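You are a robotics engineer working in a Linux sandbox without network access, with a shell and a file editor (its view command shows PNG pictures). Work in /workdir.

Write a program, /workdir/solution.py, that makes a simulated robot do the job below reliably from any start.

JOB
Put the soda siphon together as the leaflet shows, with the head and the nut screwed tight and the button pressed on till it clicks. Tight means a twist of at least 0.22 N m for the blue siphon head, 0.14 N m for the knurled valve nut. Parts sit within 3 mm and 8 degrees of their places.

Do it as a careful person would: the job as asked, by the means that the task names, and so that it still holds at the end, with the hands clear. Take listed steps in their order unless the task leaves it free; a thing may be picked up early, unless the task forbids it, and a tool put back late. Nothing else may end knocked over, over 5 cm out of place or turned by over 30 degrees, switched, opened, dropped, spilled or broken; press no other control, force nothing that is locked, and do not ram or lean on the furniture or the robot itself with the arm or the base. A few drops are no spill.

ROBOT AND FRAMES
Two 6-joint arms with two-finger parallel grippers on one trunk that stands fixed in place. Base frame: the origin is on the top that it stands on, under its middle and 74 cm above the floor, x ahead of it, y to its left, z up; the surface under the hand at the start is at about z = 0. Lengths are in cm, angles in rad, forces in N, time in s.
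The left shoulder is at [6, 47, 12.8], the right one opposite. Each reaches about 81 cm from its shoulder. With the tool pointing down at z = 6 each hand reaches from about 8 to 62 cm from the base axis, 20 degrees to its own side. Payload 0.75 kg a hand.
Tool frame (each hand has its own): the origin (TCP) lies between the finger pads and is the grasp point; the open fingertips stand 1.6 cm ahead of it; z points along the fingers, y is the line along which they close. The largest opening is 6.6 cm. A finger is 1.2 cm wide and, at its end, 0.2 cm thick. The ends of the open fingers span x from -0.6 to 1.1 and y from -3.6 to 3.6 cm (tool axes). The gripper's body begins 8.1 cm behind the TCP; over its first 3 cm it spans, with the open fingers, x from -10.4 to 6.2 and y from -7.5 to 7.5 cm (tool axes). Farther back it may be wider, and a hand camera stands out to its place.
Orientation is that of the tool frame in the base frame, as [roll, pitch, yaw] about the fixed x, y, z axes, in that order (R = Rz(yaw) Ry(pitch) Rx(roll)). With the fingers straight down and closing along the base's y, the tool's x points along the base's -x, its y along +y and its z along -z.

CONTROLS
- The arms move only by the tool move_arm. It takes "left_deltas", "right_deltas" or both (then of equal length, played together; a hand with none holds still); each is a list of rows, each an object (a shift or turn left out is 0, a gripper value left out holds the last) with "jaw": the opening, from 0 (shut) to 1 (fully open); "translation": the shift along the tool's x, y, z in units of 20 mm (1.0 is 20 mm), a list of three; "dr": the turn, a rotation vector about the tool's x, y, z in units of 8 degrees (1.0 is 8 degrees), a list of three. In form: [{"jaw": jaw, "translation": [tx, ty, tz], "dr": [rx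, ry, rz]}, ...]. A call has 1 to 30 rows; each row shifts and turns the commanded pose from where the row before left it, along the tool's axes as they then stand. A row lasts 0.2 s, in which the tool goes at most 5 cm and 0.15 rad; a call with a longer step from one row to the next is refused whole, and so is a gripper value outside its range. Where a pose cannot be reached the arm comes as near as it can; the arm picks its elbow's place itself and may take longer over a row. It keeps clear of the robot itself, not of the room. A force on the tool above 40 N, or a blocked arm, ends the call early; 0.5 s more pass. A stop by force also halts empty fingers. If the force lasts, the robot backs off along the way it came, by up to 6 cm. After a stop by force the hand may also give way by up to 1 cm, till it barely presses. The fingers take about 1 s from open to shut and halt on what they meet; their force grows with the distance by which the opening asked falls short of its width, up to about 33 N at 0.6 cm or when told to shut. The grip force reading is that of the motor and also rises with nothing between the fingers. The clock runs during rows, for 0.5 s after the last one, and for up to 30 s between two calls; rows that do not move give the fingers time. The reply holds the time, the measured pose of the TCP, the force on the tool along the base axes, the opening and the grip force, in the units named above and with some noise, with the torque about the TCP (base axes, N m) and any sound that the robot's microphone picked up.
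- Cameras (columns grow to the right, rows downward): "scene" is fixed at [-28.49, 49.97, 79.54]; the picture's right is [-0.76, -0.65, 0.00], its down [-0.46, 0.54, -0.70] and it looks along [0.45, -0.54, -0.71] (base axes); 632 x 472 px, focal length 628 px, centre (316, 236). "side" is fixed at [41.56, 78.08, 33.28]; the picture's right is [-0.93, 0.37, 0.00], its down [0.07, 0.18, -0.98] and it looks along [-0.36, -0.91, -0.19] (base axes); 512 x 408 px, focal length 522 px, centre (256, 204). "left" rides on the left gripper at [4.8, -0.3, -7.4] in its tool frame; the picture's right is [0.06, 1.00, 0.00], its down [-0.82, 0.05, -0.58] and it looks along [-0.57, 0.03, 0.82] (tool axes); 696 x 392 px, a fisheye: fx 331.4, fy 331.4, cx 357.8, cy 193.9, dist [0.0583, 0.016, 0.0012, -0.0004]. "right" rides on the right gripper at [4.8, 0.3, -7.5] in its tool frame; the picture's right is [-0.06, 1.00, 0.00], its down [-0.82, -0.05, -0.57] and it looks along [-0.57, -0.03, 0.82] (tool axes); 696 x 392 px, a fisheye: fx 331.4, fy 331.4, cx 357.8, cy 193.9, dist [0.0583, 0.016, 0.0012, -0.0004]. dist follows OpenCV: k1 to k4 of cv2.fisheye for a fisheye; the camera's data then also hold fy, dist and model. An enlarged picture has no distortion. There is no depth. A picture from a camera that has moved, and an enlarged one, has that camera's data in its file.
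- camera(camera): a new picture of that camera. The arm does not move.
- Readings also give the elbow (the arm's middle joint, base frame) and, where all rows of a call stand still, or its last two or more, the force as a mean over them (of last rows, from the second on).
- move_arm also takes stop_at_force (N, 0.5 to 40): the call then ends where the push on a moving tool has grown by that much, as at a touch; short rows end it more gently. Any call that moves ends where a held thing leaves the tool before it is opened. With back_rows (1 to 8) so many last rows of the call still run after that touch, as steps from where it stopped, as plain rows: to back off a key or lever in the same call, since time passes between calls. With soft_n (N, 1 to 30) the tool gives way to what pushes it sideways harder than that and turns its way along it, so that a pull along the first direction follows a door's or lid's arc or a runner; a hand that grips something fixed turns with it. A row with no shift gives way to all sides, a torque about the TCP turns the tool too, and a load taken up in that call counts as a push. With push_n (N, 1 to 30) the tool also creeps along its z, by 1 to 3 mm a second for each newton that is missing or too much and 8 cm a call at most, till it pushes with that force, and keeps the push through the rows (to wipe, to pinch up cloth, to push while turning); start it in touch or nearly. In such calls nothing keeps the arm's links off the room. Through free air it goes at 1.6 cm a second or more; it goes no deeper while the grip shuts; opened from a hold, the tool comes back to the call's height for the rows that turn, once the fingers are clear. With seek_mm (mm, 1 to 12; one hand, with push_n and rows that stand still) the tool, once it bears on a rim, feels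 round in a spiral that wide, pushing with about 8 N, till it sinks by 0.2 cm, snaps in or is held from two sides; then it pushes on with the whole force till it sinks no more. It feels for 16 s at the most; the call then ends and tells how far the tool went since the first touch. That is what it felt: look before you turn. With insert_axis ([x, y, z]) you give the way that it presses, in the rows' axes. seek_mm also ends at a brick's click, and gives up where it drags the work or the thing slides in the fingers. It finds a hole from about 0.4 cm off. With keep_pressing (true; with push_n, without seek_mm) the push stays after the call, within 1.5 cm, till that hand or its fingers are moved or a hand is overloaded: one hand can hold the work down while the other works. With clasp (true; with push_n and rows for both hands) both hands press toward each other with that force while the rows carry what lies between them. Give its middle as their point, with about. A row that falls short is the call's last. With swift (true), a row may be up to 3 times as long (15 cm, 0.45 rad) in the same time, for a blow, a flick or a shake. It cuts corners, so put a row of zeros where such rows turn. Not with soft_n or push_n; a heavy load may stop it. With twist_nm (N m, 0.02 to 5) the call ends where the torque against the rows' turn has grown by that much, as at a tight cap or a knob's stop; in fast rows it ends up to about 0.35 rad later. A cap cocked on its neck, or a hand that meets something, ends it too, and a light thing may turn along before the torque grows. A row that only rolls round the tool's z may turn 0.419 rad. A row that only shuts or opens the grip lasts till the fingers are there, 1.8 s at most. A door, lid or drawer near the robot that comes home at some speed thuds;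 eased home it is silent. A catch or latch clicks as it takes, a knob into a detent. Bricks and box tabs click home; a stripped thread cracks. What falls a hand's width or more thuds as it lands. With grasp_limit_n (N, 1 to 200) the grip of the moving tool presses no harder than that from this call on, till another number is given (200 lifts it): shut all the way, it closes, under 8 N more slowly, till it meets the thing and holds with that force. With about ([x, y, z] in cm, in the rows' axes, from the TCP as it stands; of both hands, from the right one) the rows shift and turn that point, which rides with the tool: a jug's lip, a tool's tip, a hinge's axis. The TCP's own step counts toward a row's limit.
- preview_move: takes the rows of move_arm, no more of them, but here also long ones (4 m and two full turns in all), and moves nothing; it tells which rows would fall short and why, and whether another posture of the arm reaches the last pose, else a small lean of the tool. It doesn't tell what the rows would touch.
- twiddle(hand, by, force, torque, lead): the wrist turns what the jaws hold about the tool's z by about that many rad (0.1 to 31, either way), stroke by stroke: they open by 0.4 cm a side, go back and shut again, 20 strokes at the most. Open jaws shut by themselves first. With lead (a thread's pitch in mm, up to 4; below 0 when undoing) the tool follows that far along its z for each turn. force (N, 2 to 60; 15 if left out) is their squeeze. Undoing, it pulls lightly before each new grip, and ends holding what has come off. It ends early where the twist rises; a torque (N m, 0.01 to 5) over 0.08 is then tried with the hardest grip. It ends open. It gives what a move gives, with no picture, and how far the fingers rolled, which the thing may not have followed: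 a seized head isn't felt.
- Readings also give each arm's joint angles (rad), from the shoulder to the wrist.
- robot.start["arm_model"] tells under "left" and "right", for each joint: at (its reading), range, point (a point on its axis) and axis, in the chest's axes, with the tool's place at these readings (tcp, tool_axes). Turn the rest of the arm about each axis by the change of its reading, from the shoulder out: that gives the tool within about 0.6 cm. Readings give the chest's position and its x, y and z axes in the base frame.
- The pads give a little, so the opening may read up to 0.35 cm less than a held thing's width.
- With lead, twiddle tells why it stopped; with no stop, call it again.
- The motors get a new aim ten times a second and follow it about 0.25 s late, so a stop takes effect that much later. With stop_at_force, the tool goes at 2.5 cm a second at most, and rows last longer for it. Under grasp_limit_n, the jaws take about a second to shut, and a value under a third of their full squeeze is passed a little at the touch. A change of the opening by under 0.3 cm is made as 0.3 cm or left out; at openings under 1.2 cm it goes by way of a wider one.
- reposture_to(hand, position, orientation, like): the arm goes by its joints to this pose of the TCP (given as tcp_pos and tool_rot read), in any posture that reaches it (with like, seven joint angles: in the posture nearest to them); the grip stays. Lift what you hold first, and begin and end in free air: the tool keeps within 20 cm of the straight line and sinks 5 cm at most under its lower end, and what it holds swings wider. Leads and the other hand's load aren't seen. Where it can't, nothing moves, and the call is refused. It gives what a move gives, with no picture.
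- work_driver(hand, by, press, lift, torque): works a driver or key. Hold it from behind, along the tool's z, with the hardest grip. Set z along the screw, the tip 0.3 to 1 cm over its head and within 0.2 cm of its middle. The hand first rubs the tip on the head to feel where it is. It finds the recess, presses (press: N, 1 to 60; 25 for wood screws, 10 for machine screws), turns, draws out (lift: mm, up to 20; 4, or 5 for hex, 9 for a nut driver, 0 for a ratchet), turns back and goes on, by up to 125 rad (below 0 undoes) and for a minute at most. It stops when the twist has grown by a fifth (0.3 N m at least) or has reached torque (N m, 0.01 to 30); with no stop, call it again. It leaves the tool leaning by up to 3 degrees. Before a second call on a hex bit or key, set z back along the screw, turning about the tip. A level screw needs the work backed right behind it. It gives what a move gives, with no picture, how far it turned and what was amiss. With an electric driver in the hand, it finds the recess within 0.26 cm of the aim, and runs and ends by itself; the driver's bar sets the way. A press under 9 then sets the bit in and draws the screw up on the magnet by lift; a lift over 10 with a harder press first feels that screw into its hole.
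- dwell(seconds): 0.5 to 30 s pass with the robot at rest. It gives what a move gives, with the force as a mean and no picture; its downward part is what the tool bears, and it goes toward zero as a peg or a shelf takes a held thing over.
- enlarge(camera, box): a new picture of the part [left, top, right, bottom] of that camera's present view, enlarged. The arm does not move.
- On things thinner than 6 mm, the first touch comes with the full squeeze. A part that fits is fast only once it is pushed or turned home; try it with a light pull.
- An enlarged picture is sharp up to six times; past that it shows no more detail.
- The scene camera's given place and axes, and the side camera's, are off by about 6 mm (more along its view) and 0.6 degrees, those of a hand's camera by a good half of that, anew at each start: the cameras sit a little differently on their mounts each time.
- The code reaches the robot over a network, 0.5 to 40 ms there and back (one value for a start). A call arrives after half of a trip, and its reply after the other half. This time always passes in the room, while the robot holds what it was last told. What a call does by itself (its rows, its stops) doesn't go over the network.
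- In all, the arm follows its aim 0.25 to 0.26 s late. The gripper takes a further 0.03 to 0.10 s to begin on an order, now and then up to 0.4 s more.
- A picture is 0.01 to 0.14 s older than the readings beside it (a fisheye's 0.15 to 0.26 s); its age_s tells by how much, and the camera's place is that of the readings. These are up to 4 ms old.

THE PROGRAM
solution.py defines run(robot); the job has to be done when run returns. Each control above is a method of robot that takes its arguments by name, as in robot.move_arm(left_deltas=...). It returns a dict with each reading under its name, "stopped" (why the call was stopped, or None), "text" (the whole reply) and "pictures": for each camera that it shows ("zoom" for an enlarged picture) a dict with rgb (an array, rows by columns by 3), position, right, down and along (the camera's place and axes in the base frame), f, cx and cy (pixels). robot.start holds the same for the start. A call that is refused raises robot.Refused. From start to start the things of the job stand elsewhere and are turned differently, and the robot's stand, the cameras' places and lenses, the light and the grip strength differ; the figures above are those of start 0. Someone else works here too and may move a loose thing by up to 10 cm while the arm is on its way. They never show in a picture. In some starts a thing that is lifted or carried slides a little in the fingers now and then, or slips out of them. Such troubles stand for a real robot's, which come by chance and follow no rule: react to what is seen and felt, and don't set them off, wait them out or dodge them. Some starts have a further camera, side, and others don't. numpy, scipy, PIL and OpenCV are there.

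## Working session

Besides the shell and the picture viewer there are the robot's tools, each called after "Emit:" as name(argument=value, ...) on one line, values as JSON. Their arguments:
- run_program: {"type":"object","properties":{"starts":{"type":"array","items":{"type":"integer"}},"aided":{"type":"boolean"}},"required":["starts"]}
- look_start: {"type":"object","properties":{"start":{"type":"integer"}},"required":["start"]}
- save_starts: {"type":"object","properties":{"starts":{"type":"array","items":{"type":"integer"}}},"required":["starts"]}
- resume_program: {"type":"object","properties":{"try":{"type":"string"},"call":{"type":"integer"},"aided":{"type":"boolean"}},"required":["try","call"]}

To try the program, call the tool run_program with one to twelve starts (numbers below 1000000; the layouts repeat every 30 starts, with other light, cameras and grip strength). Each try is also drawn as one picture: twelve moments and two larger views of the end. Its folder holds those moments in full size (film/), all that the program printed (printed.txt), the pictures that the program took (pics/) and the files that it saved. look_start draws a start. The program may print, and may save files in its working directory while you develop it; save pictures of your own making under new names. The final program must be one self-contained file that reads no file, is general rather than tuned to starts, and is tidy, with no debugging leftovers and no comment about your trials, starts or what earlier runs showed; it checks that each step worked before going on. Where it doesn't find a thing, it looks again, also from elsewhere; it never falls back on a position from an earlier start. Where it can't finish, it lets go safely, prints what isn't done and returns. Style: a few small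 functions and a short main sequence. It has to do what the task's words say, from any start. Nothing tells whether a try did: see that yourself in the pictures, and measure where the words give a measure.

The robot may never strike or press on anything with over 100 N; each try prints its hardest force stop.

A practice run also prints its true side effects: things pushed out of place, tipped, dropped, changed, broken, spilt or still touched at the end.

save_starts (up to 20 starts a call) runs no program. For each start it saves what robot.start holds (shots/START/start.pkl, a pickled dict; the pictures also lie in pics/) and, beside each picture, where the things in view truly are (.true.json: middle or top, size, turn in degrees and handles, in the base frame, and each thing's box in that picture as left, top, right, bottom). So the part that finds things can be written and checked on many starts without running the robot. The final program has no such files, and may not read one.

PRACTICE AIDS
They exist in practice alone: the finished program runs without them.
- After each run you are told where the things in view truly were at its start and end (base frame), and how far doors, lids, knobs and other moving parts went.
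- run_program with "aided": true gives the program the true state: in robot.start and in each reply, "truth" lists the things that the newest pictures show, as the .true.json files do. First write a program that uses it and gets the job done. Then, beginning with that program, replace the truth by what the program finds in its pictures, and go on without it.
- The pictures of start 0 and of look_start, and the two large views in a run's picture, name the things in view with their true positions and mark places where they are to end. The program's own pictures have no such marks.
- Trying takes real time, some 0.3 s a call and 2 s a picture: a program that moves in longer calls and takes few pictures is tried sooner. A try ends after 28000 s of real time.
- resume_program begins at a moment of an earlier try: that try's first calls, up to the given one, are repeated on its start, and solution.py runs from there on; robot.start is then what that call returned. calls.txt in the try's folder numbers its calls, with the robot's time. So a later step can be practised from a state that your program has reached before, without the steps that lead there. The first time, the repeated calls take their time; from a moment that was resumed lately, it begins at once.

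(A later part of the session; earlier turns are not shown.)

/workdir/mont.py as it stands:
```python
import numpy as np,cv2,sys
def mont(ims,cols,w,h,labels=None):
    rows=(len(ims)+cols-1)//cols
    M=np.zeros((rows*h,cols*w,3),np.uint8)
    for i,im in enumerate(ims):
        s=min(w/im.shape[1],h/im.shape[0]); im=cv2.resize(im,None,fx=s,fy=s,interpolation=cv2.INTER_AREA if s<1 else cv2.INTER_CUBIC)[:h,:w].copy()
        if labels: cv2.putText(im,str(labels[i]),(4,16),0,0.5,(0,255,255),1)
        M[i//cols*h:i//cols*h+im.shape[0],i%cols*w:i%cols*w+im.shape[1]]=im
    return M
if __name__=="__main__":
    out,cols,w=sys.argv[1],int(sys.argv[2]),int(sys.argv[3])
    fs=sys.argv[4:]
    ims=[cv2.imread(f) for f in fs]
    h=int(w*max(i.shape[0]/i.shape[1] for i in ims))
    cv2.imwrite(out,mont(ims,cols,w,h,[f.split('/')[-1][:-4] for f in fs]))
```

```bash
cd /workdir; for d in runs/042_*; do echo == $d; grep -vE "^\[[0-9]+\] (press|at grip|gripped)|CHECKPOINT|^pick" $d/out.txt | sed -n '/^after drop/,$p' | cut -c1-200 | grep -vE "^find bottle" | head -30; done
```

```text
== runs/042_start60
after drop {'name': 'steel siphon bottle', 'centre': [-0.6, 18.3, 4.6], 'size': [9.6, 9.4, 17.5], 'yaw': -131.0, 'tilt': 91, 'foot_top_z': [-2.1, 11.3]}
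fallen [2.15 3.29 0.  ] 0.0967332417985446 [-0.02 -1.    0.  ]
fallen [0.95 2.49 0.  ] 0.03522867161201364 [-0.02 -1.    0.  ]
fallen [-0.65 18.09  0.  ] 0.2370462004041692 [-0.76  0.66  0.  ]
found bottle [ 5.77 12.09  4.75] [-0.76  0.65 -0.03] 0.76 terr [-0.3  -0.54 -0.07] tilt 91
move bottle left (np.float64(5.578708196305979), 0) [14.  13.5 17.7] [-1.34 34.44 17.7   0.    0.  ]
[136] lifted p [-6.23 22.65 20.44] e [ 0.21 -0.04  0.02] er [0.07 0.28 0.2 ] lag [  7 -27 -25  -2   5   4] F [-1.1, 0.7, -14.1] M [-0.36, -0.07, 0.02] o 3.21 27.0
[139] put p [13.93 13.29 18.48] e [-0.07 -0.21  0.28] er [-0.36  0.03  0.05] lag [ 1 -9  4  1 -9  1] F [0.0, -3.3, 8.7] M [0.26, -0.03, -0.05] o 3.21 26.5
fallen [14.72  5.98  0.  ] 0.03376358594972932 [-0.33  0.95  0.  ]
found bottle [13.5  15.35 -0.07] [0. 0. 1.] 0.74 terr [-0.   -0.45 -0.12] tilt 0
RESULT True {'name': 'steel siphon bottle', 'centre': [13.5, 15.8, 8.8], 'size': [9.6, 9.4, 17.5], 'yaw': 168.0, 'tilt': 0, 'foot_top_z': [0.0, 17.5]}
wall 360 s cpu 40 s
== runs/042_start62
after drop {'name': 'steel siphon bottle', 'centre': [16.6, -14.1, -69.4], 'size': [9.6, 9.4, 17.5], 'yaw': 5.0, 'tilt': 91, 'foot_top_z': [-76.1, -62.7]}
fallen [ 16.71 -29.87   0.  ] 0.0 [-0.86  0.51  0.  ]
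fallen [ 16.71 -29.87   0.  ] 0.0 [-0.86  0.51  0.  ]
fallen [ 16.71 -29.87   0.  ] 0.0 [-0.86  0.51  0.  ]
fallen [9.5 4.  0. ] 0.03291624122021473 [-0.95 -0.33  0.  ]
fallen [6.57 7.67 0.  ] 0.033581965016786695 [-0.95 -0.33  0.  ]
fallen [6.57 3.27 0.  ] 0.038455758407757105 [-0.78 -0.63  0.  ]
fallen [-1.43  0.07  0.  ] 0.08104948869787067 [0.95 0.33 0.  ]
TROUBLE 187 the bottle is not to be found {'bottle': ([16.6, -14.1, -69.4], 91), 'tube': ([4.0, -27.2, 9.2], 0), 'seal': ([3.2, -7.7, 0.5], 0), 'pin': ([4.0, -20.8, 6.4], 0), 'head': ([20.0, 10.2, 1.6
fallen [ 16.71 -29.87   0.  ] 0.0 [-0.86  0.51  0.  ]
fallen [ 16.71 -29.87   0.  ] 0.0 [-0.86  0.51  0.  ]
fallen [ 16.71 -29.87   0.  ] 0.0 [-0.86  0.51  0.  ]
fallen [9.5 4.  0. ] 0.03277088982950954 [-0.95 -0.33  0.  ]
fallen [6.17 4.87 0.  ] 0.03553589407559325 [-0.99 -0.16  0.  ]
fallen [6.57 3.27 0.  ] 0.03831586287901826 [-0.78 -0.63  0.  ]
fallen [-1.83  0.07  0.  ] 0.08140361316457867 [0.95 0.33 0.  ]
TROUBLE 279 the bottle is not to be found {'bottle': ([16.6, -14.1, -69.4], 91), 'tube': ([4.0, -27.2, 9.2], 0), 'seal': ([3.2, -7.7, 0.5], 0), 'pin': ([4.0, -20.8, 6.4], 0), 'head': ([20.0, 10.2, 1.6
fallen [ 16.71 -29.87   0.  ] 0.0 [-0.86  0.51  0.  ]
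fallen [ 16.71 -29.87   0.  ] 0.0 [-0.86  0.51  0.  ]
fallen [ 16.71 -29.87   0.  ] 0.0 [-0.86  0.51  0.  ]
fallen [10.   3.5  0. ] 0.03311459188646921 [-0.87 -0.49  0.  ]
fallen [6.43 4.01 0.  ] 0.0297966330564998 [-0.99 -0.16  0.  ]
fallen [6.83 3.21 0.  ] 0.03234569635589443 [-0.78 -0.63  0.  ]
fallen [-1.57  0.01  0.  ] 0.08435848870680873 [0.95 0.33 0.  ]
TROUBLE 371 the bottle is not to be found {'bottle': ([16.6, -14.1, -69.4], 91), 'tube': ([4.0, -27.2, 9.2], 0), 'seal': ([3.2, -7.7, 0.5], 0), 'pin': ([4.0, -20.8, 6.4], 0), 'head': ([20.0, 10.2, 1.6
fallen [ 16.71 -29.87   0.  ] 0.0 [-0.86  0.51  0.  ]
fallen [ 16.71 -29.87   0.  ] 0.0 [-0.86  0.51  0.  ]
fallen [ 16.71 -29.87   0.  ] 0.0 [-0.86  0.51  0.  ]
fallen [9.5 4.  0. ] 0.03280302059555418 [-0.95 -0.33  0.  ]
fallen [6.17 4.87 0.  ] 0.03428779060345386 [-0.99 -0.16  0.  ]
== runs/042_start63
after drop {'name': 'steel siphon bottle', 'centre': [12.2, 8.7, 4.6], 'size': [9.6, 9.4, 17.5], 'yaw': -113.0, 'tilt': 91, 'foot_top_z': [-1.5, 10.7]}
fallen [12.26  6.48  0.  ] 0.0783230398108907 [-0.87 -0.49  0.  ]
fallen [27.06  8.88  0.  ] 0.018405175680623304 [0.99 0.16 0.  ]
fallen [11.46  8.88  0.  ] 0.2531831634924535 [-0.93  0.36  0.  ]
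found bottle [20.04  5.37  4.58] [-0.94  0.35  0.01] 0.81 terr [-0.34 -0.23  0.04] tilt 91
move bottle left (np.float64(5.921148340020998), 0) [ 5.  16.5 17.7] [-1.6  30.52 17.7   0.    0.  ]
[126] lifted p [ 4.87 11.04 20.51] e [-0.01 -0.19  0.06] er [ 0.07 -0.21 -0.11] lag [  2 -45 -12   1   0   3] F [-0.3, 0.8, -12.8] M [-0.36, -0.12, -0.05] o 3.21 32.7
[131] put p [ 5.01 16.45 18.1 ] e [ 0.01 -0.05  0.31] er [-0.23 -0.13 -0.01] lag [  2   3   9   5 -12  -5] F [0.5, -5.4, 21.3] M [0.48, -0.18, 0.08] o 3.21 32.2
found bottle [ 5.08 17.43 -0.04] [0. 0. 1.] 0.79 terr [-0.52 -0.27 -0.09] tilt 0
RESULT True {'name': 'steel siphon bottle', 'centre': [5.6, 17.7, 8.8], 'size': [9.6, 9.4, 17.5], 'yaw': -114.0, 'tilt': 0, 'foot_top_z': [0.0, 17.5]}
wall 328 s cpu 33 s
== runs/042_start67
after drop {'name': 'steel siphon bottle', 'centre': [8.2, 17.3, 4.6], 'size': [9.6, 9.4, 17.5], 'yaw': -154.0, 'tilt': 91, 'foot_top_z': [-1.5, 10.7]}
fallen [4.53 3.45 0.  ] 0.053294367384816285 [-0.51 -0.86  0.  ]
fallen [2.13 3.45 0.  ] 0.023175057664359684 [-0.51 -0.86  0.  ]
fallen [ 9.33 17.45  0.  ] 0.25839629144352183 [-0.49  0.87  0.  ]
found bottle [12.51  9.38  5.26] [-0.46  0.89 -0.06] 0.82 terr [ 0.28 -0.17  0.12] tilt 91
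move bottle left (np.float64(5.191990385407282), 0) [ 6.5 16.5 17.7] [-1.55 30.5  17.7   0.    0.  ]
[123] lifted p [ 5.25 23.79 20.79] e [-0.06 -0.08  0.27] er [-0.42 -0.23 -0.07] lag [ -3 -23 -16   1   2  -2] F [0.5, -2.6, -11.4] M [-0.23, 0.08, -0.01] o 3.2 28.4
[128] put p [ 6.54 16.53 18.1 ] e [0.04 0.03 0.31] er [-0.32 -0.23 -0.2 ] lag [  2   7   5   7 -10   5] F [1.2, -4.3, 18.5] M [0.5, 0.12, 0.03] o 3.2 28.9
found bottle [ 6.84 17.57 -0.06] [0. 0. 1.] 0.76 terr [ 0.44 -0.13 -0.11] tilt 0
RESULT True {'name': 'steel siphon bottle', 'centre': [6.4, 17.7, 8.8], 'size': [9.6, 9.4, 17.5], 'yaw': -109.0, 'tilt': 0, 'foot_top_z': [0.0, 17.5]}
wall 322 s cpu 32 s
== runs/042_start70
== runs/042_start74
after drop {'name': 'steel siphon bottle', 'centre': [40.8, 28.6, 4.6], 'size': [9.6, 9.4, 17.5], 'yaw': 118.0, 'tilt': 91, 'foot_top_z': [-0.2, 9.4]}
fallen [40.32 29.31  0.  ] 0.25406009548194886 [0.87 0.49 0.  ]
found bottle [33.09 24.44  4.93] [ 0.88  0.47 -0.03] 0.7 terr [-0.   -0.04  0.05] tilt 91
move bottle left (np.float64(0.49073192334533), 0) [ 6.5 18.  17.7] [-1.55 29.   17.7   0.    0.  ]
[107] STOPPED stopped in row 21 (left hand): the held thing left the tool; the commanded pose is now the measured one
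TROUBLE 107 the left arm was stopped: stopped in row 21 (left hand): the held thing left the tool; the commanded pose is now the measured one {'bottle': ([44.1, 30.8, 8.8], 0), 'tube': ([21.0, 22.2, 9
found bottle [43.89 30.67  0.09] [0. 0. 1.] 0.8 terr [-0.21 -0.13  0.04] tilt 0
move bottle left (np.float64(-0.4069765850239917), 0) [ 6.5 18.  17.2] [-1.55 29.   17.2   0.    0.  ]
[125] lifted p [43.95 30.62 20.37] e [ 0.08 -0.07 -0.01] er [ 0.19 -0.1  -0.18] lag [  1 -47 -19   1   4   4] F [-0.8, 0.4, -12.9] M [-0.09, -0.38, -0.07] o 3.2 29.5
[131] put p [ 6.5  17.99 17.04] e [-0.   -0.01 -0.06] er [-0.08 -0.18  0.08] lag [  1 -26  -1   0  -2  -1] F [0.5, -11.0, 5.3] M [0.57, 0.18, -0.02] o 3.2 29.5
found bottle [ 6.59 18.09 -0.1 ] [0. 0. 1.] 0.81 terr [-0.21 -0.21 -0.15] tilt 0
found bottle [ 6.6  18.09 -0.09] [0. 0. 1.] 0.8 terr [-0.2  -0.21 -0.14] tilt 0
RESULT True {'name': 'steel siphon bottle', 'centre': [6.8, 18.3, 8.8], 'size': [9.6, 9.4, 17.5], 'yaw': 23.0, 'tilt': 0, 'foot_top_z': [0.0, 17.5]}
wall 341 s cpu 30 s
== runs/042_start85
after drop {'name': 'steel siphon bottle', 'centre': [35.3, 29.0, 4.6], 'size': [9.6, 9.4, 17.5], 'yaw': -32.0, 'tilt': 91, 'foot_top_z': [-2.1, 11.3]}
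fallen [34.06 29.93  0.  ] 0.2350397079590523 [0.51 0.86 0.  ]
found bottle [30.2  21.57  4.56] [0.52 0.86 0.01] 0.77 terr [-0.58  0.06  0.06] tilt 91
move bottle left (np.float64(4.169628450606796), 0) [ 2.  16.5 17.7] [-1.7  30.76 17.7   0.    0.  ]
[109] lifted p [38.69 35.23 20.69] e [ 0.19 -0.08  0.04] er [-0.28 -0.    0.68] lag [ -1 -42 -15  -2   5  -6] F [4.1, -2.0, -11.4] M [-0.03, -0.38, 0.01] o 3.22 32.1
[113] put p [ 2.06 16.39 18.59] e [ 0.06 -0.11  0.39] er [-0.4   0.09  0.25] lag [ -1  -3   4   2 -11  -5] F [0.3, -4.7, 15.3] M [0.64, -0.17, 0.02] o 3.22 32.6
fallen [11.63 11.47  0.  ] 0.03753636183540258 [-0.98  0.19  0.  ]
found bottle [ 2.3  17.89 -0.11] [0. 0. 1.] 0.74 terr [-0.2   0.19 -0.16] tilt 0
RESULT True {'name': 'steel siphon bottle', 'centre': [2.5, 17.7, 8.8], 'size': [9.6, 9.4, 17.5], 'yaw': 12.0, 'tilt': 0, 'foot_top_z': [0.0, 17.5]}
wall 343 s cpu 47 s
== runs/042_start89
after drop {'name': 'steel siphon bottle', 'centre': [1.3, -16.5, 4.6], 'size': [9.6, 9.4, 17.5], 'yaw': 72.0, 'tilt': 91, 'foot_top_z': [-1.5, 10.7]}
fallen [  1.52 -16.62   0.  ] 0.2487058958762373 [-0.98  0.19  0.  ]
found bottle [  9.93 -18.93   4.5 ] [-0.96  0.28  0.01] 0.71 terr [ 0.22 -0.01 -0.03] tilt 91
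move bottle right (np.float64(2.8616828057736305), 0.55) [ 5.01 11.48 17.55] [ 1.59 58.49 17.55  0.    0.55]
[112] STOPPED stopped in row 4 (right hand): the held thing left the tool; the commanded pose is now the measured one
TROUBLE 112 the right arm was stopped: stopped in row 4 (right hand): the held thing left the tool; the commanded pose is now the measured one {'bottle': ([1.7, -16.4, 4.6], 91), 'tube': ([16.0, 22.2,
[113] STOPPED stopped in row 1 (right hand): the held thing left the tool; the commanded pose is now the measured one
TROUBLE 113 the right arm was stopped: stopped in row 1 (right hand): the held thing left the tool; the commanded pose is now the measured one {'bottle': ([1.7, -16.4, 4.6], 91), 'tube': ([16.0, 22.2,
fallen [  1.36 -17.09   0.  ] 0.2013519884233491 [-0.93  0.36  0.  ]
found bottle [ 10.46 -18.82   4.41] [-0.96  0.27  0.01] 0.78 terr [ 0.34 -0.04 -0.08] tilt 91
move bottle right (np.float64(6.008449315276451), 0.55) [ 5.01 11.48 17.55] [ 1.59 58.49 17.55  0.    0.55]
[134] lifted p [ -4.96 -14.07  20.45] e [0.52 0.18 0.39] er [ 0.4  -2.01 -0.14] lag [ -4 -45 -14  -9   2  -4] F [0.0, 0.1, -13.4] M [0.13, 0.23, 0.08] o 3.2 32.7
[138] STOPPED stopped in row 3 (right hand): the force on the tool passed its limit at 40 N (the readings are from after the stop); the commanded pose is now the measured one
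TROUBLE 138 the right arm was stopped: stopped in row 3 (right hand): the force on the tool passed its limit at 40 N (the readings are from after the stop); the commanded pose is now the measured one 
TROUBLE 139 the right arm has no clear way to [ -4.3 -14.   32.6] {'bottle': ([4.8, 11.5, 20.8], 10), 'tube': ([16.0, 22.2, 9.2], 0), 'seal': ([11.5, -1.7, 0.5], 0), 'pin': ([16.0, 15.8, 6.4], 0), 'he
TROUBLE 140 the right arm has no clear way to [ -4.3 -14.   32.6] {'bottle': ([4.8, 11.6, 20.8], 10), 'tube': ([16.0, 22.2, 9.2], 0), 'seal': ([11.5, -1.7, 0.5], 0), 'pin': ([16.0, 15.8, 6.4], 0), 'he
TROUBLE 141 the right arm has no clear way to [ -4.3 -14.   32.6] {'bottle': ([4.8, 11.6, 20.8], 10), 'tube': ([16.0, 22.2, 9.2], 0), 'seal': ([11.5, -1.7, 0.5], 0), 'pin': ([16.0, 15.8, 6.4], 0), 'he
TROUBLE 142 the right arm has no clear way to [ -4.3 -14.   32.6] {'bottle': ([4.8, 11.6, 20.8], 10), 'tube': ([16.0, 22.2, 9.2], 0), 'seal': ([11.5, -1.7, 0.5], 0), 'pin': ([16.0, 15.8, 6.4], 0), 'he
TROUBLE 143 the right arm has no clear way to [ -4.3 -14.   32.6] {'bottle': ([4.8, 11.6, 20.8], 10), 'tube': ([16.0, 22.2, 9.2], 0), 'seal': ([11.5, -1.7, 0.5], 0), 'pin': ([16.0, 15.8, 6.4], 0), 'he
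RESULT False {'name': 'steel siphon bottle', 'centre': [4.8, 11.6, 20.8], 'size': [9.6, 9.4, 17.5], 'yaw': -112.0, 'tilt': 10, 'foot_top_z': [11.1, 30.4]}
wall 350 s cpu 38 s
```

```bash
cd /workdir; cut -c1-260 runs/042_start89/out.txt | sed -n '/^after drop/,$p' | grep -v "^find bottle" | head -60; echo; cut -c1-260 runs/042_start70/out.txt | sed -n '4,$p' | grep -v "^find bottle" | head -70
```

```text
after drop {'name': 'steel siphon bottle', 'centre': [1.3, -16.5, 4.6], 'size': [9.6, 9.4, 17.5], 'yaw': 72.0, 'tilt': 91, 'foot_top_z': [-1.5, 10.7]}
CHECKPOINT bottle0 call 94 t 180.4
fallen [  1.52 -16.62   0.  ] 0.2487058958762373 [-0.98  0.19  0.  ]
found bottle [  9.93 -18.93   4.5 ] [-0.96  0.28  0.01] 0.71 terr [ 0.22 -0.01 -0.03] tilt 91
move bottle right (np.float64(2.8616828057736305), 0.55) [ 5.01 11.48 17.55] [ 1.59 58.49 17.55  0.    0.55]
pick bottle 102 right 2.86 0.55 [  9.78 -18.97   4.63] [-0.15 -0.04  0.13] 0.95 terr [ 0.09  0.   -0.12] tilt 91
pick bottle 105 right 2.86 0.55 [  9.76 -18.98   4.62] [-0.17 -0.05  0.12] 0.86 terr [ 0.07  0.01 -0.14] tilt 91
[109] at grip p [ -5.17 -14.36   5.39] e [0.1  0.16 0.21] er [-0.13 -0.19 -0.28] lag [ 12  30  -5  10   4 -13] F [6.9, -18.7, 20.5] M [-0.03, -1.52, -0.48] o 6.6 0.0
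[112] STOPPED stopped in row 4 (right hand): the held thing left the tool; the commanded pose is now the measured one
TROUBLE 112 the right arm was stopped: stopped in row 4 (right hand): the held thing left the tool; the commanded pose is now the measured one {'bottle': ([1.7, -16.4, 4.6], 91), 'tube': ([16.0, 22.2, 9.2], 0), 'seal': ([11.5, -1.7, 0.5], 0), 'pin': ([16.0, 15
[113] STOPPED stopped in row 1 (right hand): the held thing left the tool; the commanded pose is now the measured one
TROUBLE 113 the right arm was stopped: stopped in row 1 (right hand): the held thing left the tool; the commanded pose is now the measured one {'bottle': ([1.7, -16.4, 4.6], 91), 'tube': ([16.0, 22.2, 9.2], 0), 'seal': ([11.5, -1.7, 0.5], 0), 'pin': ([16.0, 15
fallen [  1.36 -17.09   0.  ] 0.2013519884233491 [-0.93  0.36  0.  ]
found bottle [ 10.46 -18.82   4.41] [-0.96  0.27  0.01] 0.78 terr [ 0.34 -0.04 -0.08] tilt 91
move bottle right (np.float64(6.008449315276451), 0.55) [ 5.01 11.48 17.55] [ 1.59 58.49 17.55  0.    0.55]
pick bottle 125 right 6.01 0.55 [ 10.54 -18.94   4.41] [ 0.09 -0.12 -0.01] 0.86 terr [ 0.45 -0.06 -0.32] tilt 91
pick bottle 128 right 6.01 0.55 [ 10.56 -19.     4.51] [ 0.1  -0.19  0.1 ] 0.85 terr [ 0.47 -0.12 -0.25] tilt 91
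[131] at grip p [ -5.46 -14.33   5.01] e [ 0.01 -0.08 -0.06] er [-0.24 -0.26  0.17] lag [  1 -35  -1  -4   3  -2] F [-7.1, 14.0, -3.7] M [-0.11, 0.07, -0.07] o 6.6 0.1
[132] gripped p [ -5.47 -14.43   4.97] e [ 0.   -0.17 -0.1 ] er [-0.37 -0.34  0.28] lag [ -1 -34  -4  -4   3  -2] F [-4.7, 7.8, -1.2] M [-0.14, -0.2, 0.0] o 3.26 9.5
[134] lifted p [ -4.96 -14.07  20.45] e [0.52 0.18 0.39] er [ 0.4  -2.01 -0.14] lag [ -4 -45 -14  -9   2  -4] F [0.0, 0.1, -13.4] M [0.13, 0.23, 0.08] o 3.2 32.7
[138] STOPPED stopped in row 3 (right hand): the force on the tool passed its limit at 40 N (the readings are from after the stop); the commanded pose is now the measured one
TROUBLE 138 the right arm was stopped: stopped in row 3 (right hand): the force on the tool passed its limit at 40 N (the readings are from after the stop); the commanded pose is now the measured one {'bottle': ([4.8, 11.6, 20.6], 10), 'tube': ([16.0, 22.2, 9.
TROUBLE 139 the right arm has no clear way to [ -4.3 -14.   32.6] {'bottle': ([4.8, 11.5, 20.8], 10), 'tube': ([16.0, 22.2, 9.2], 0), 'seal': ([11.5, -1.7, 0.5], 0), 'pin': ([16.0, 15.8, 6.4], 0), 'head': ([16.1, -29.5, 1.6], 105), 'nut': ([-5.1, -24.1, 0.9], 
TROUBLE 140 the right arm has no clear way to [ -4.3 -14.   32.6] {'bottle': ([4.8, 11.6, 20.8], 10), 'tube': ([16.0, 22.2, 9.2], 0), 'seal': ([11.5, -1.7, 0.5], 0), 'pin': ([16.0, 15.8, 6.4], 0), 'head': ([16.1, -29.5, 1.6], 105), 'nut': ([-5.1, -24.1, 0.9], 
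TROUBLE 141 the right arm has no clear way to [ -4.3 -14.   32.6] {'bottle': ([4.8, 11.6, 20.8], 10), 'tube': ([16.0, 22.2, 9.2], 0), 'seal': ([11.5, -1.7, 0.5], 0), 'pin': ([16.0, 15.8, 6.4], 0), 'head': ([16.1, -29.5, 1.6], 105), 'nut': ([-5.1, -24.1, 0.9], 
TROUBLE 142 the right arm has no clear way to [ -4.3 -14.   32.6] {'bottle': ([4.8, 11.6, 20.8], 10), 'tube': ([16.0, 22.2, 9.2], 0), 'seal': ([11.5, -1.7, 0.5], 0), 'pin': ([16.0, 15.8, 6.4], 0), 'head': ([16.1, -29.5, 1.6], 105), 'nut': ([-5.1, -24.1, 0.9], 
TROUBLE 143 the right arm has no clear way to [ -4.3 -14.   32.6] {'bottle': ([4.8, 11.6, 20.8], 10), 'tube': ([16.0, 22.2, 9.2], 0), 'seal': ([11.5, -1.7, 0.5], 0), 'pin': ([16.0, 15.8, 6.4], 0), 'head': ([16.1, -29.5, 1.6], 105), 'nut': ([-5.1, -24.1, 0.9], 
RESULT False {'name': 'steel siphon bottle', 'centre': [4.8, 11.6, 20.8], 'size': [9.6, 9.4, 17.5], 'yaw': -112.0, 'tilt': 10, 'foot_top_z': [11.1, 30.4]}
wall 350 s cpu 38 s

found bottle [ 10.47 -11.82  -0.06] [0. 0. 1.] 0.83 terr [ 0.17  0.28 -0.11] tilt 0
pick bottle 71 left -1.49 0.55 [ 10.71 -12.05   0.17] [ 0.23 -0.23  0.23] 0.74 terr [0.41 0.05 0.12] tilt 0
pick bottle 74 left -1.49 0.55 [ 10.65 -12.08   0.2 ] [ 0.18 -0.26  0.26] 0.75 terr [0.35 0.02 0.15] tilt 0
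[78] at grip p [ 10.49 -11.37  17.51] e [-0.13  0.19 -0.1 ] er [ 0.64  0.06 -0.11] lag [  1 -41 -14   2  -1   3] F [-0.2, 4.1, -8.7] M [-0.33, -0.12, -0.01] o 6.61 0.0
[79] gripped p [ 10.5  -11.35  17.58] e [-0.11  0.21 -0.03] er [ 0.63  0.06 -0.11] lag [  1 -40 -13   2  -2   3] F [0.1, -5.6, -0.2] M [-0.18, -0.08, -0.01] o 3.48 26.0
[80] lifted p [ 10.34 -11.84  20.55] e [-0.27 -0.28 -0.06] er [-0.68  0.41 -0.13] lag [  1 -57 -27  -5   2   3] F [-0.4, 1.4, -15.0] M [-0.28, -0.12, 0.03] o 3.48 25.6
topple at [10.35  7.11  0.  ] [-0.87  0.5  -0.  ] 5.629115843728186 73
[81] STOPPED stopped in row 10 (left hand): the force on the tool passed its limit at 40 N (the readings are from after the stop); the commanded pose is now the measured one
topple trouble the left arm was stopped: stopped in row 10 (left hand): the force on the tool passed its limit at 40 N (the readings are from after the stop); the commanded pose is now the measured one
[85] put p [ 10.73 -11.47  18.43] e [ 0.15 -0.32  0.36] er [-0.97  0.16  0.31] lag [ -1 -20   0   1 -14   1] F [0.8, -4.4, 2.3] M [0.41, 0.0, -0.01] o 3.48 26.2
CHECKPOINT bottle0 call 88 t 179.9
found bottle [ 10.71 -12.37  -0.07] [0. 0. 1.] 0.82 terr [ 0.21  0.33 -0.12] tilt 0
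move bottle left (np.float64(-1.491626901181103), 0.55) [27.06 33.29 17.41] [-0.58 25.13 17.41  0.    0.55]
pick bottle 97 left -1.49 0.55 [ 10.84 -12.66   0.18] [ 0.13 -0.29  0.25] 0.73 terr [0.34 0.04 0.13] tilt 0
pick bottle 100 left -1.49 0.55 [ 10.82 -12.64   0.22] [ 0.11 -0.27  0.29] 0.72 terr [0.32 0.06 0.17] tilt 0
[103] at grip p [ 10.83 -12.18  17.6 ] e [ 0.05 -0.06 -0.03] er [-0.28 -0.29 -0.2 ] lag [ -3 -38   1   0   1  -3] F [1.7, -20.5, 4.8] M [0.38, 0.05, 0.06] o 6.58 0.1
[104] gripped p [ 10.81 -12.15  17.59] e [ 0.03 -0.03 -0.04] er [-0.18 -0.3  -0.49] lag [ -2 -38   1  -3  -1   4] F [-0.9, -13.3, 0.6] M [-0.1, -0.2, -0.01] o 3.48 25.8
[105] lifted p [ 10.96 -12.39  21.01] e [ 0.18 -0.27  0.38] er [-0.73 -0.28  0.26] lag [ -3 -58 -12   3 -10  -1] F [-1.4, 6.9, -15.3] M [-0.38, 0.0, 0.02] o 3.48 26.6
[110] press 7 z 17.61 e [-0.06  0.13 -0.2 ] push -4 F [2.8, 0.7, 7.0]
[111] press 7 z 17.65 e [ 0.12 -0.04  0.24] push 5 F [2.5, 1.1, 14.6]
[112] press 7 z 17.66 e [ 0.28 -0.14  0.36] push 8 F [2.3, -2.5, 17.1]
[112] put p [27.34 33.14 17.66] e [ 0.28 -0.14  0.36] er [-0.39 -0.99 -0.13] lag [ 3  7  6  6  5 -3] F [2.3, -2.5, 17.1] M [0.3, 0.23, 0.07] o 3.45 25.7
found bottle [26.99 33.48 -0.13] [0. 0. 1.] 0.78 terr [-0.01  0.18 -0.18] tilt 0
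move bottle left (np.float64(-0.5723173349961774), 0) [27.5 33.  17.2] [-0.58 25.66 17.2   0.    0.  ]
pick bottle 122 left -0.57 0 [27.3  34.25 -0.14] [ 0.31  0.77 -0.  ] 0.12 terr [-4.   -6.75 -0.19] tilt 0
TROUBLE 122 the bottle is no longer where it was {'bottle': ([31.3, 41.0, 8.8], 0), 'tube': ([21.0, 22.2, 9.2], 0), 'seal': ([10.7, 18.5, 0.5], 0), 'pin': ([21.0, 15.8, 6.4], 0), 'head': ([15.9, -30.5, 1.6], 105), 'nut': ([24.0, 0.0, 0.9], 0), 'button': ([28.0
fallen [32.59 42.68  0.  ] 0.07437269044695304 [0.95 0.33 0.  ]
found bottle [31.31 41.17 -0.06] [0. 0. 1.] 0.76 terr [ 0.01  0.17 -0.11] tilt 0
CHECKPOINT bottle1 call 128 t 245.9
found bottle [31.22 41.08 -0.16] [0. 0. 1.] 0.86 terr [-0.08  0.08 -0.21] tilt 0
RESULT True {'name': 'steel siphon bottle', 'centre': [31.3, 41.0, 8.8], 'size': [9.6, 9.4, 17.5], 'yaw': -175.0, 'tilt': 0, 'foot_top_z': [0.0, 17.5]}
wall 323 s cpu 34 s
```

```bash
cd /workdir; sed -n 1,158p src/01_kinematics.py; cat calls.py; ls runs/042_start89 runs/042_start89/film
```

```text
"""Assembles a soda siphon: dip tube, seal, head, valve pin, nut and button, in the leaflet's order.

Lengths are in cm, angles in rad, forces in N. Poses are (position, rotation matrix) in the base frame.
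"""
import copy
import itertools

import cv2
import numpy as np
from scipy import ndimage
from scipy.spatial.transform import Rotation

UP = np.array([0.0, 0.0, 1.0])


class Trouble(Exception):
    """A step did not work out."""


# ---------------------------------------------------------------- kinematics

SHOULDER = {"left": np.array([6.0, 47.0, 12.8]), "right": np.array([6.0, -47.0, 12.8])}
HANDED = {"left": -1, "right": 1}
JOINT_LOW = np.array([-2.96, -1.75, 0.3, -2.96, -1.75, -2.96])
JOINT_HIGH = np.array([2.96, 1.17, 2.9, 2.96, 2.16, 2.96])


def turn(vector):
    return cv2.Rodrigues(np.asarray(vector, float))[0]


def turn_vector(R):
    return Rotation.from_matrix(R).as_rotvec()


def about_y(angle):
    c, s = np.cos(angle), np.sin(angle)
    return np.array([[c, 0, s], [0, 1, 0], [-s, 0, c]])


def about_z(angle):
    c, s = np.cos(angle), np.sin(angle)
    return np.array([[c, -s, 0], [s, c, 0], [0, 0, 1]])


def unit(v):
    return v / np.linalg.norm(v, axis=-1, keepdims=True)


def wrap(angle):
    return (angle + np.pi) % (2 * np.pi) - np.pi


def bearing(v):
    return np.arctan2(v[1], v[0])


def at_height(p, z):
    return np.array([p[0], p[1], z])


def apart(a, b):
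    """The distance as seen from above."""
    return np.hypot(a[0] - b[0], a[1] - b[1])


def circle(axis, count):
    """Directions evenly spread round an axis."""
    across = unit(np.cross(axis, [0.3, 0.5, 0.1]))
    return np.array([turn(axis * angle) @ across for angle in np.arange(count) * 2 * np.pi / count])


def pointing(heading, lean=0.0):
    """Fingers down, the camera looking toward `heading`; `lean` tips the fingers that way too."""
    return about_z(heading) @ about_y(np.pi - lean)


def chain(side, q):
    """The tool's pose, and a point on and the direction of each joint's axis."""
    s, shoulder = HANDED[side], SHOULDER[side]
    waist = about_z(s * q[0])
    elbow = shoulder + waist @ about_y(q[1]) @ [6.0, 0.0, 30.0]
    forearm = waist @ about_y(q[1] + q[2])
    wrist = elbow + 30.0 * forearm[:, 2]
    rolled = forearm @ about_z(s * q[3])
    R = rolled @ about_y(q[4]) @ about_z(s * q[5])
    points = np.array([shoulder, shoulder, elbow, wrist, wrist, wrist])
    axes = np.array([s * UP, waist[:, 1], waist[:, 1], s * forearm[:, 2], rolled[:, 1], s * R[:, 2]])
    return wrist + 20.0 * R[:, 2], R, points, axes


def forward(side, q):
    return chain(side, q)[:2]


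def jacobian(side, q, point=None):
    """The shift of a point on the tool (the TCP if left out) and the tool's turn, for each joint."""
    p, _, points, axes = chain(side, q)
    return np.hstack([np.cross(axes, (p if point is None else point) - points), axes]).T


def inverse(side, p, R, near=None):
    """The joint angles for a pose, with the wrist as in `near`; None where the arm is too short."""
    s, upper, crook = HANDED[side], np.hypot(6.0, 30.0), np.arctan2(6.0, 30.0)
    w = p - 20.0 * R[:, 2] - SHOULDER[side]
    cosine = (w @ w - upper ** 2 - 900.0) / (60.0 * upper)
    if abs(cosine) > 1:
        return None
    bend = np.arccos(cosine)
    lift = np.arctan2(np.hypot(w[0], w[1]), w[2]) - np.arctan2(30 * np.sin(bend), upper + 30 * cosine) - crook
    M = (about_z(bearing(w)) @ about_y(lift + bend + crook)).T @ R
    q = np.array([s * bearing(w), lift, bend + crook, s * np.arctan2(M[1, 2], M[0, 2]),
                  np.arccos(np.clip(M[2, 2], -1, 1)), s * np.arctan2(M[2, 1], -M[2, 0])])
    if abs(wrap(q[3] - (0.0 if near is None else near[3]))) > np.pi / 2:
        q[3:] = wrap(q[3] + np.pi), -q[4], wrap(q[5] + np.pi)
    return q


def within_limits(q, margin=0.0):
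    return q is not None and bool(np.all(q > JOINT_LOW + margin) and np.all(q < JOINT_HIGH - margin))


def posture(side, p, R, heavy=False):
    """The joint angles for a pose, if the wrist and the elbow are well bent; the elbow more so under a heavy load."""
    q = inverse(side, p, R)
    return q if within_limits(q, 0.04) and q[4] > 0.3 and q[2] > (1.1 if heavy else 0.85) else None


def stance(side, p, R):
    """A pose with the fingers closing level, as bearing and distance from the shoulder, height, swivel and lean."""
    out, heading = p - SHOULDER[side], bearing(R[:, 1]) - np.pi / 2
    lean = np.arctan2(R[:2, 2] @ [np.cos(heading), np.sin(heading)], -R[2, 2])
    return np.array([bearing(out), np.hypot(out[0], out[1]), p[2], wrap(heading - bearing(out)), lean])


def stance_pose(side, numbers):
    direction, distance, z, swivel, lean = numbers
    return at_height(SHOULDER[side], z) + distance * about_z(direction)[:, 0], pointing(direction + swivel, lean)


def gravity_torque(side, q):
    _, R, points, axes = chain(side, q)
    weights = [(7.85, (points[1] + points[2]) / 2, 1), (7.85, (points[2] + points[3]) / 2, 2),
               (8.8, points[3] + R @ [-1.0, 0.0, 8.0], 5)]
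    torque = np.zeros(6)
    for weight, centre, last in weights:
        arms = np.cross(centre - points[:last + 1], -UP)
        torque[:last + 1] += weight * np.sum(arms * axes[:last + 1], axis=1) / 100
    return torque


def eased(steps):
    """Fractions of a move, row by row, that start and end slowly; `steps` rows would do at full speed."""
    n = int(np.ceil(steps)) + (3 if steps > 1 else 1)
    speed = np.minimum(np.minimum(np.arange(1, n + 1) / 2, np.arange(n, 0, -1) / 3), 1.0)
    return np.cumsum(speed) / speed.sum()


import pickle,sys,numpy as np
run,side,a,b=sys.argv[1],sys.argv[2],int(sys.argv[3]),int(sys.argv[4])
for n,k,r in pickle.load(open('runs/'+run+'/log.pkl','rb')):
    if a<=k.get('n',0)<=b:
        print(k['n'],n,[ (x,len(v)) for x,v in k.items() if x.endswith('deltas')],r.get('time_s'),r.get(side+'_tcp_pos'),r.get(side+'_tool_rot'),'F',r.get(side+'_force'),'o',r.get(side+'_opening'),'q',r.get(side+'_joint angles'),r.get('heard') or '',(r.get('stopped') or '')[:60])
runs/042_start89:
calls.txt
ck_bottle0.txt
film
film.png
log.pkl
out.txt
pics
printed.txt
solution.py

runs/042_start89/film:
00_0s.png
01_18s.png
02_35s.png
03_48s.png
04_69s.png
05_85s.png
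06_105s.png
07_144s.png
08_169s.png
09_191s.png
10_225s.png
11_263s.png
```

```bash
cd /workdir; python3 calls.py 042_start70 left 80 83 | cut -c1-260; echo; python3 calls.py 042_start89 right 133 140 | cut -c1-260; python3 calls.py 042_start89 right 105 114 | cut -c1-260; python3 mont.py v/m.png 2 700 runs/042_start89/film/10_225s.png runs/042_start89/film/11_263s.png
```

```text
80 move_arm [('left_deltas', 7)] 166.8 [10.13, -12.02, 20.1] [3.089, 0.54, 1.562] F [-0.4, 1.4, -15.0] o 3.48 q [1.506, 0.469, 0.0, 1.091, -0.017, 1.04, -0.054]  
81 move_arm [('left_deltas', 22)] 169.4 [16.25, -12.83, 18.02] [3.086, 0.489, 1.606] F [-3.1, 28.7, -14.1] o 3.48 q [1.398, 0.576, 0.0, 0.965, 0.01, 1.11, -0.127]  stopped in row 10 (left hand): the force on the tool passed 
82 move_arm [('left_deltas', 4)] 170.8 [16.24, -12.86, 17.92] [3.086, 0.487, 1.606] F [-3.0, 18.4, -9.2] o 3.48 q [1.398, 0.578, 0.0, 0.963, 0.01, 1.112, -0.127]  
83 move_arm [('left_deltas', 7)] 172.7 [10.32, -11.94, 21.49] [3.077, 0.575, 1.555] F [3.1, -29.7, 2.2] o 3.48 q [1.504, 0.442, 0.0, 1.101, -0.023, 1.023, -0.058]  

133 move_arm [('right_deltas', 22)] 238.9 [-5.03, -14.75, 20.11] [-3.12, 0.574, 2.812] F [0.0, 1.3, -14.6] o 3.23 q [2.1, 0.213, 0.0, 1.491, -0.363, 1.885, 2.402]  
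134 move_arm [('right_deltas', 4)] 240.2 [-5.02, -14.73, 20.28] [-3.124, 0.569, 2.814] F [0.0, 0.1, -13.4] o 3.2 q [2.1, 0.208, 0.0, 1.491, -0.365, 1.885, 2.398]  
135 move_arm [('right_deltas', 30)] 246.9 [7.49, -2.48, 31.86] [3.131, 0.548, -2.582] F [1.9, -18.6, -16.7] o 3.2 q [1.754, 0.15, 0.0, 1.173, -0.501, 1.585, 1.122]  
136 move_arm [('right_deltas', 10)] 249.4 [4.93, 11.15, 32.74] [3.082, 0.543, -1.599] F [-1.1, -17.9, -13.5] o 3.2 q [1.574, 0.661, 0.0, 0.307, 0.044, 1.63, 0.028]  
137 reposture_to [] 250.1 [4.89, 11.16, 32.98] [3.082, 0.55, -1.597] F [-2.1, -12.8, -9.9] o 3.2 q [1.574, 0.661, 0.0, 0.298, 0.044, 1.632, 0.028]  
138 move_arm [('right_deltas', 22)] 251.2 [4.95, 12.03, 29.15] [3.082, 0.492, -1.599] F [0.4, -25.9, -17.8] o 3.2 q [1.574, 0.649, 0.0, 0.45, 0.045, 1.55, 0.024]  stopped in row 3 (right hand): the force on the tool passed 
139 move_arm [('right_deltas', 4)] 252.5 [4.93, 12.01, 29.43] [3.082, 0.496, -1.599] F [0.4, -20.8, -15.1] o 3.2 q [1.574, 0.651, 0.0, 0.438, 0.045, 1.555, 0.026]  
140 move_arm [('right_deltas', 4)] 254.8 [4.92, 12.02, 29.42] [3.082, 0.496, -1.599] F [-0.4, -18.0, -12.9] o 3.2 q [1.574, 0.651, 0.0, 0.438, 0.045, 1.555, 0.026]  
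105 enlarge [] None None None F None o None q None  
106 move_arm [('right_deltas', 7)] 195.6 [-5.33, -14.38, 5.92] [3.1, 0.581, -0.363] F [4.5, -0.6, 13.4] o 6.6 q [1.597, 0.04, 0.0, 2.258, 0.796, 0.82, -1.747]  
107 move_arm [('right_deltas', 2)] 196.5 [-5.34, -14.29, 5.81] [3.109, 0.586, -0.359] F [5.6, -1.8, 22.1] o 6.6 q [1.597, 0.04, 0.0, 2.264, 0.808, 0.81, -1.761]  
108 move_arm [('right_deltas', 2)] 197.4 [-5.42, -14.37, 5.81] [3.104, 0.588, -0.367] F [7.7, -4.6, 23.5] o 6.6 q [1.599, 0.04, 0.0, 2.265, 0.812, 0.812, -1.758]  
109 move_arm [('right_deltas', 2)] 198.3 [-5.4, -14.35, 5.74] [3.089, 0.579, -0.373] F [6.9, -18.7, 20.5] o 6.6 q [1.6, 0.047, 0.0, 2.255, 0.796, 0.822, -1.738]  
110 move_arm [('right_deltas', 4)] 200.4 [-5.63, -14.3, 5.76] [3.086, 0.585, -0.367] F [2.9, -14.5, 19.9] o 6.02 q [1.604, 0.051, 0.0, 2.251, 0.803, 0.826, -1.744]  
111 move_arm [('right_deltas', 2)] 201.3 [-5.83, -14.27, 6.13] [3.093, 0.583, -0.363] F [-0.3, -0.7, -7.8] o 5.58 q [1.611, 0.042, 0.0, 2.25, 0.796, 0.826, -1.73]  
112 move_arm [('right_deltas', 4)] 203.9 [-6.01, -14.17, 6.4] [3.094, 0.59, -0.363] F [0.1, -4.2, -1.5] o 3.54 q [1.614, 0.037, 0.0, 2.244, 0.799, 0.827, -1.726]  stopped in row 4 (right hand): the held thing left the tool;
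113 move_arm [('right_deltas', 1)] 204.4 [-6.03, -14.17, 6.41] [3.093, 0.589, -0.367] F [0.0, 1.7, -0.7] o 3.3 q [1.616, 0.037, 0.0, 2.244, 0.799, 0.829, -1.723]  stopped in row 1 (right hand): the held thing left the tool;
114 move_arm [('right_deltas', 1)] 205.1 [-6.02, -14.18, 6.41] [3.093, 0.588, -0.367] F [-2.0, -3.4, -7.5] o 3.26 q [1.616, 0.037, 0.0, 2.244, 0.796, 0.829, -1.719]  
```

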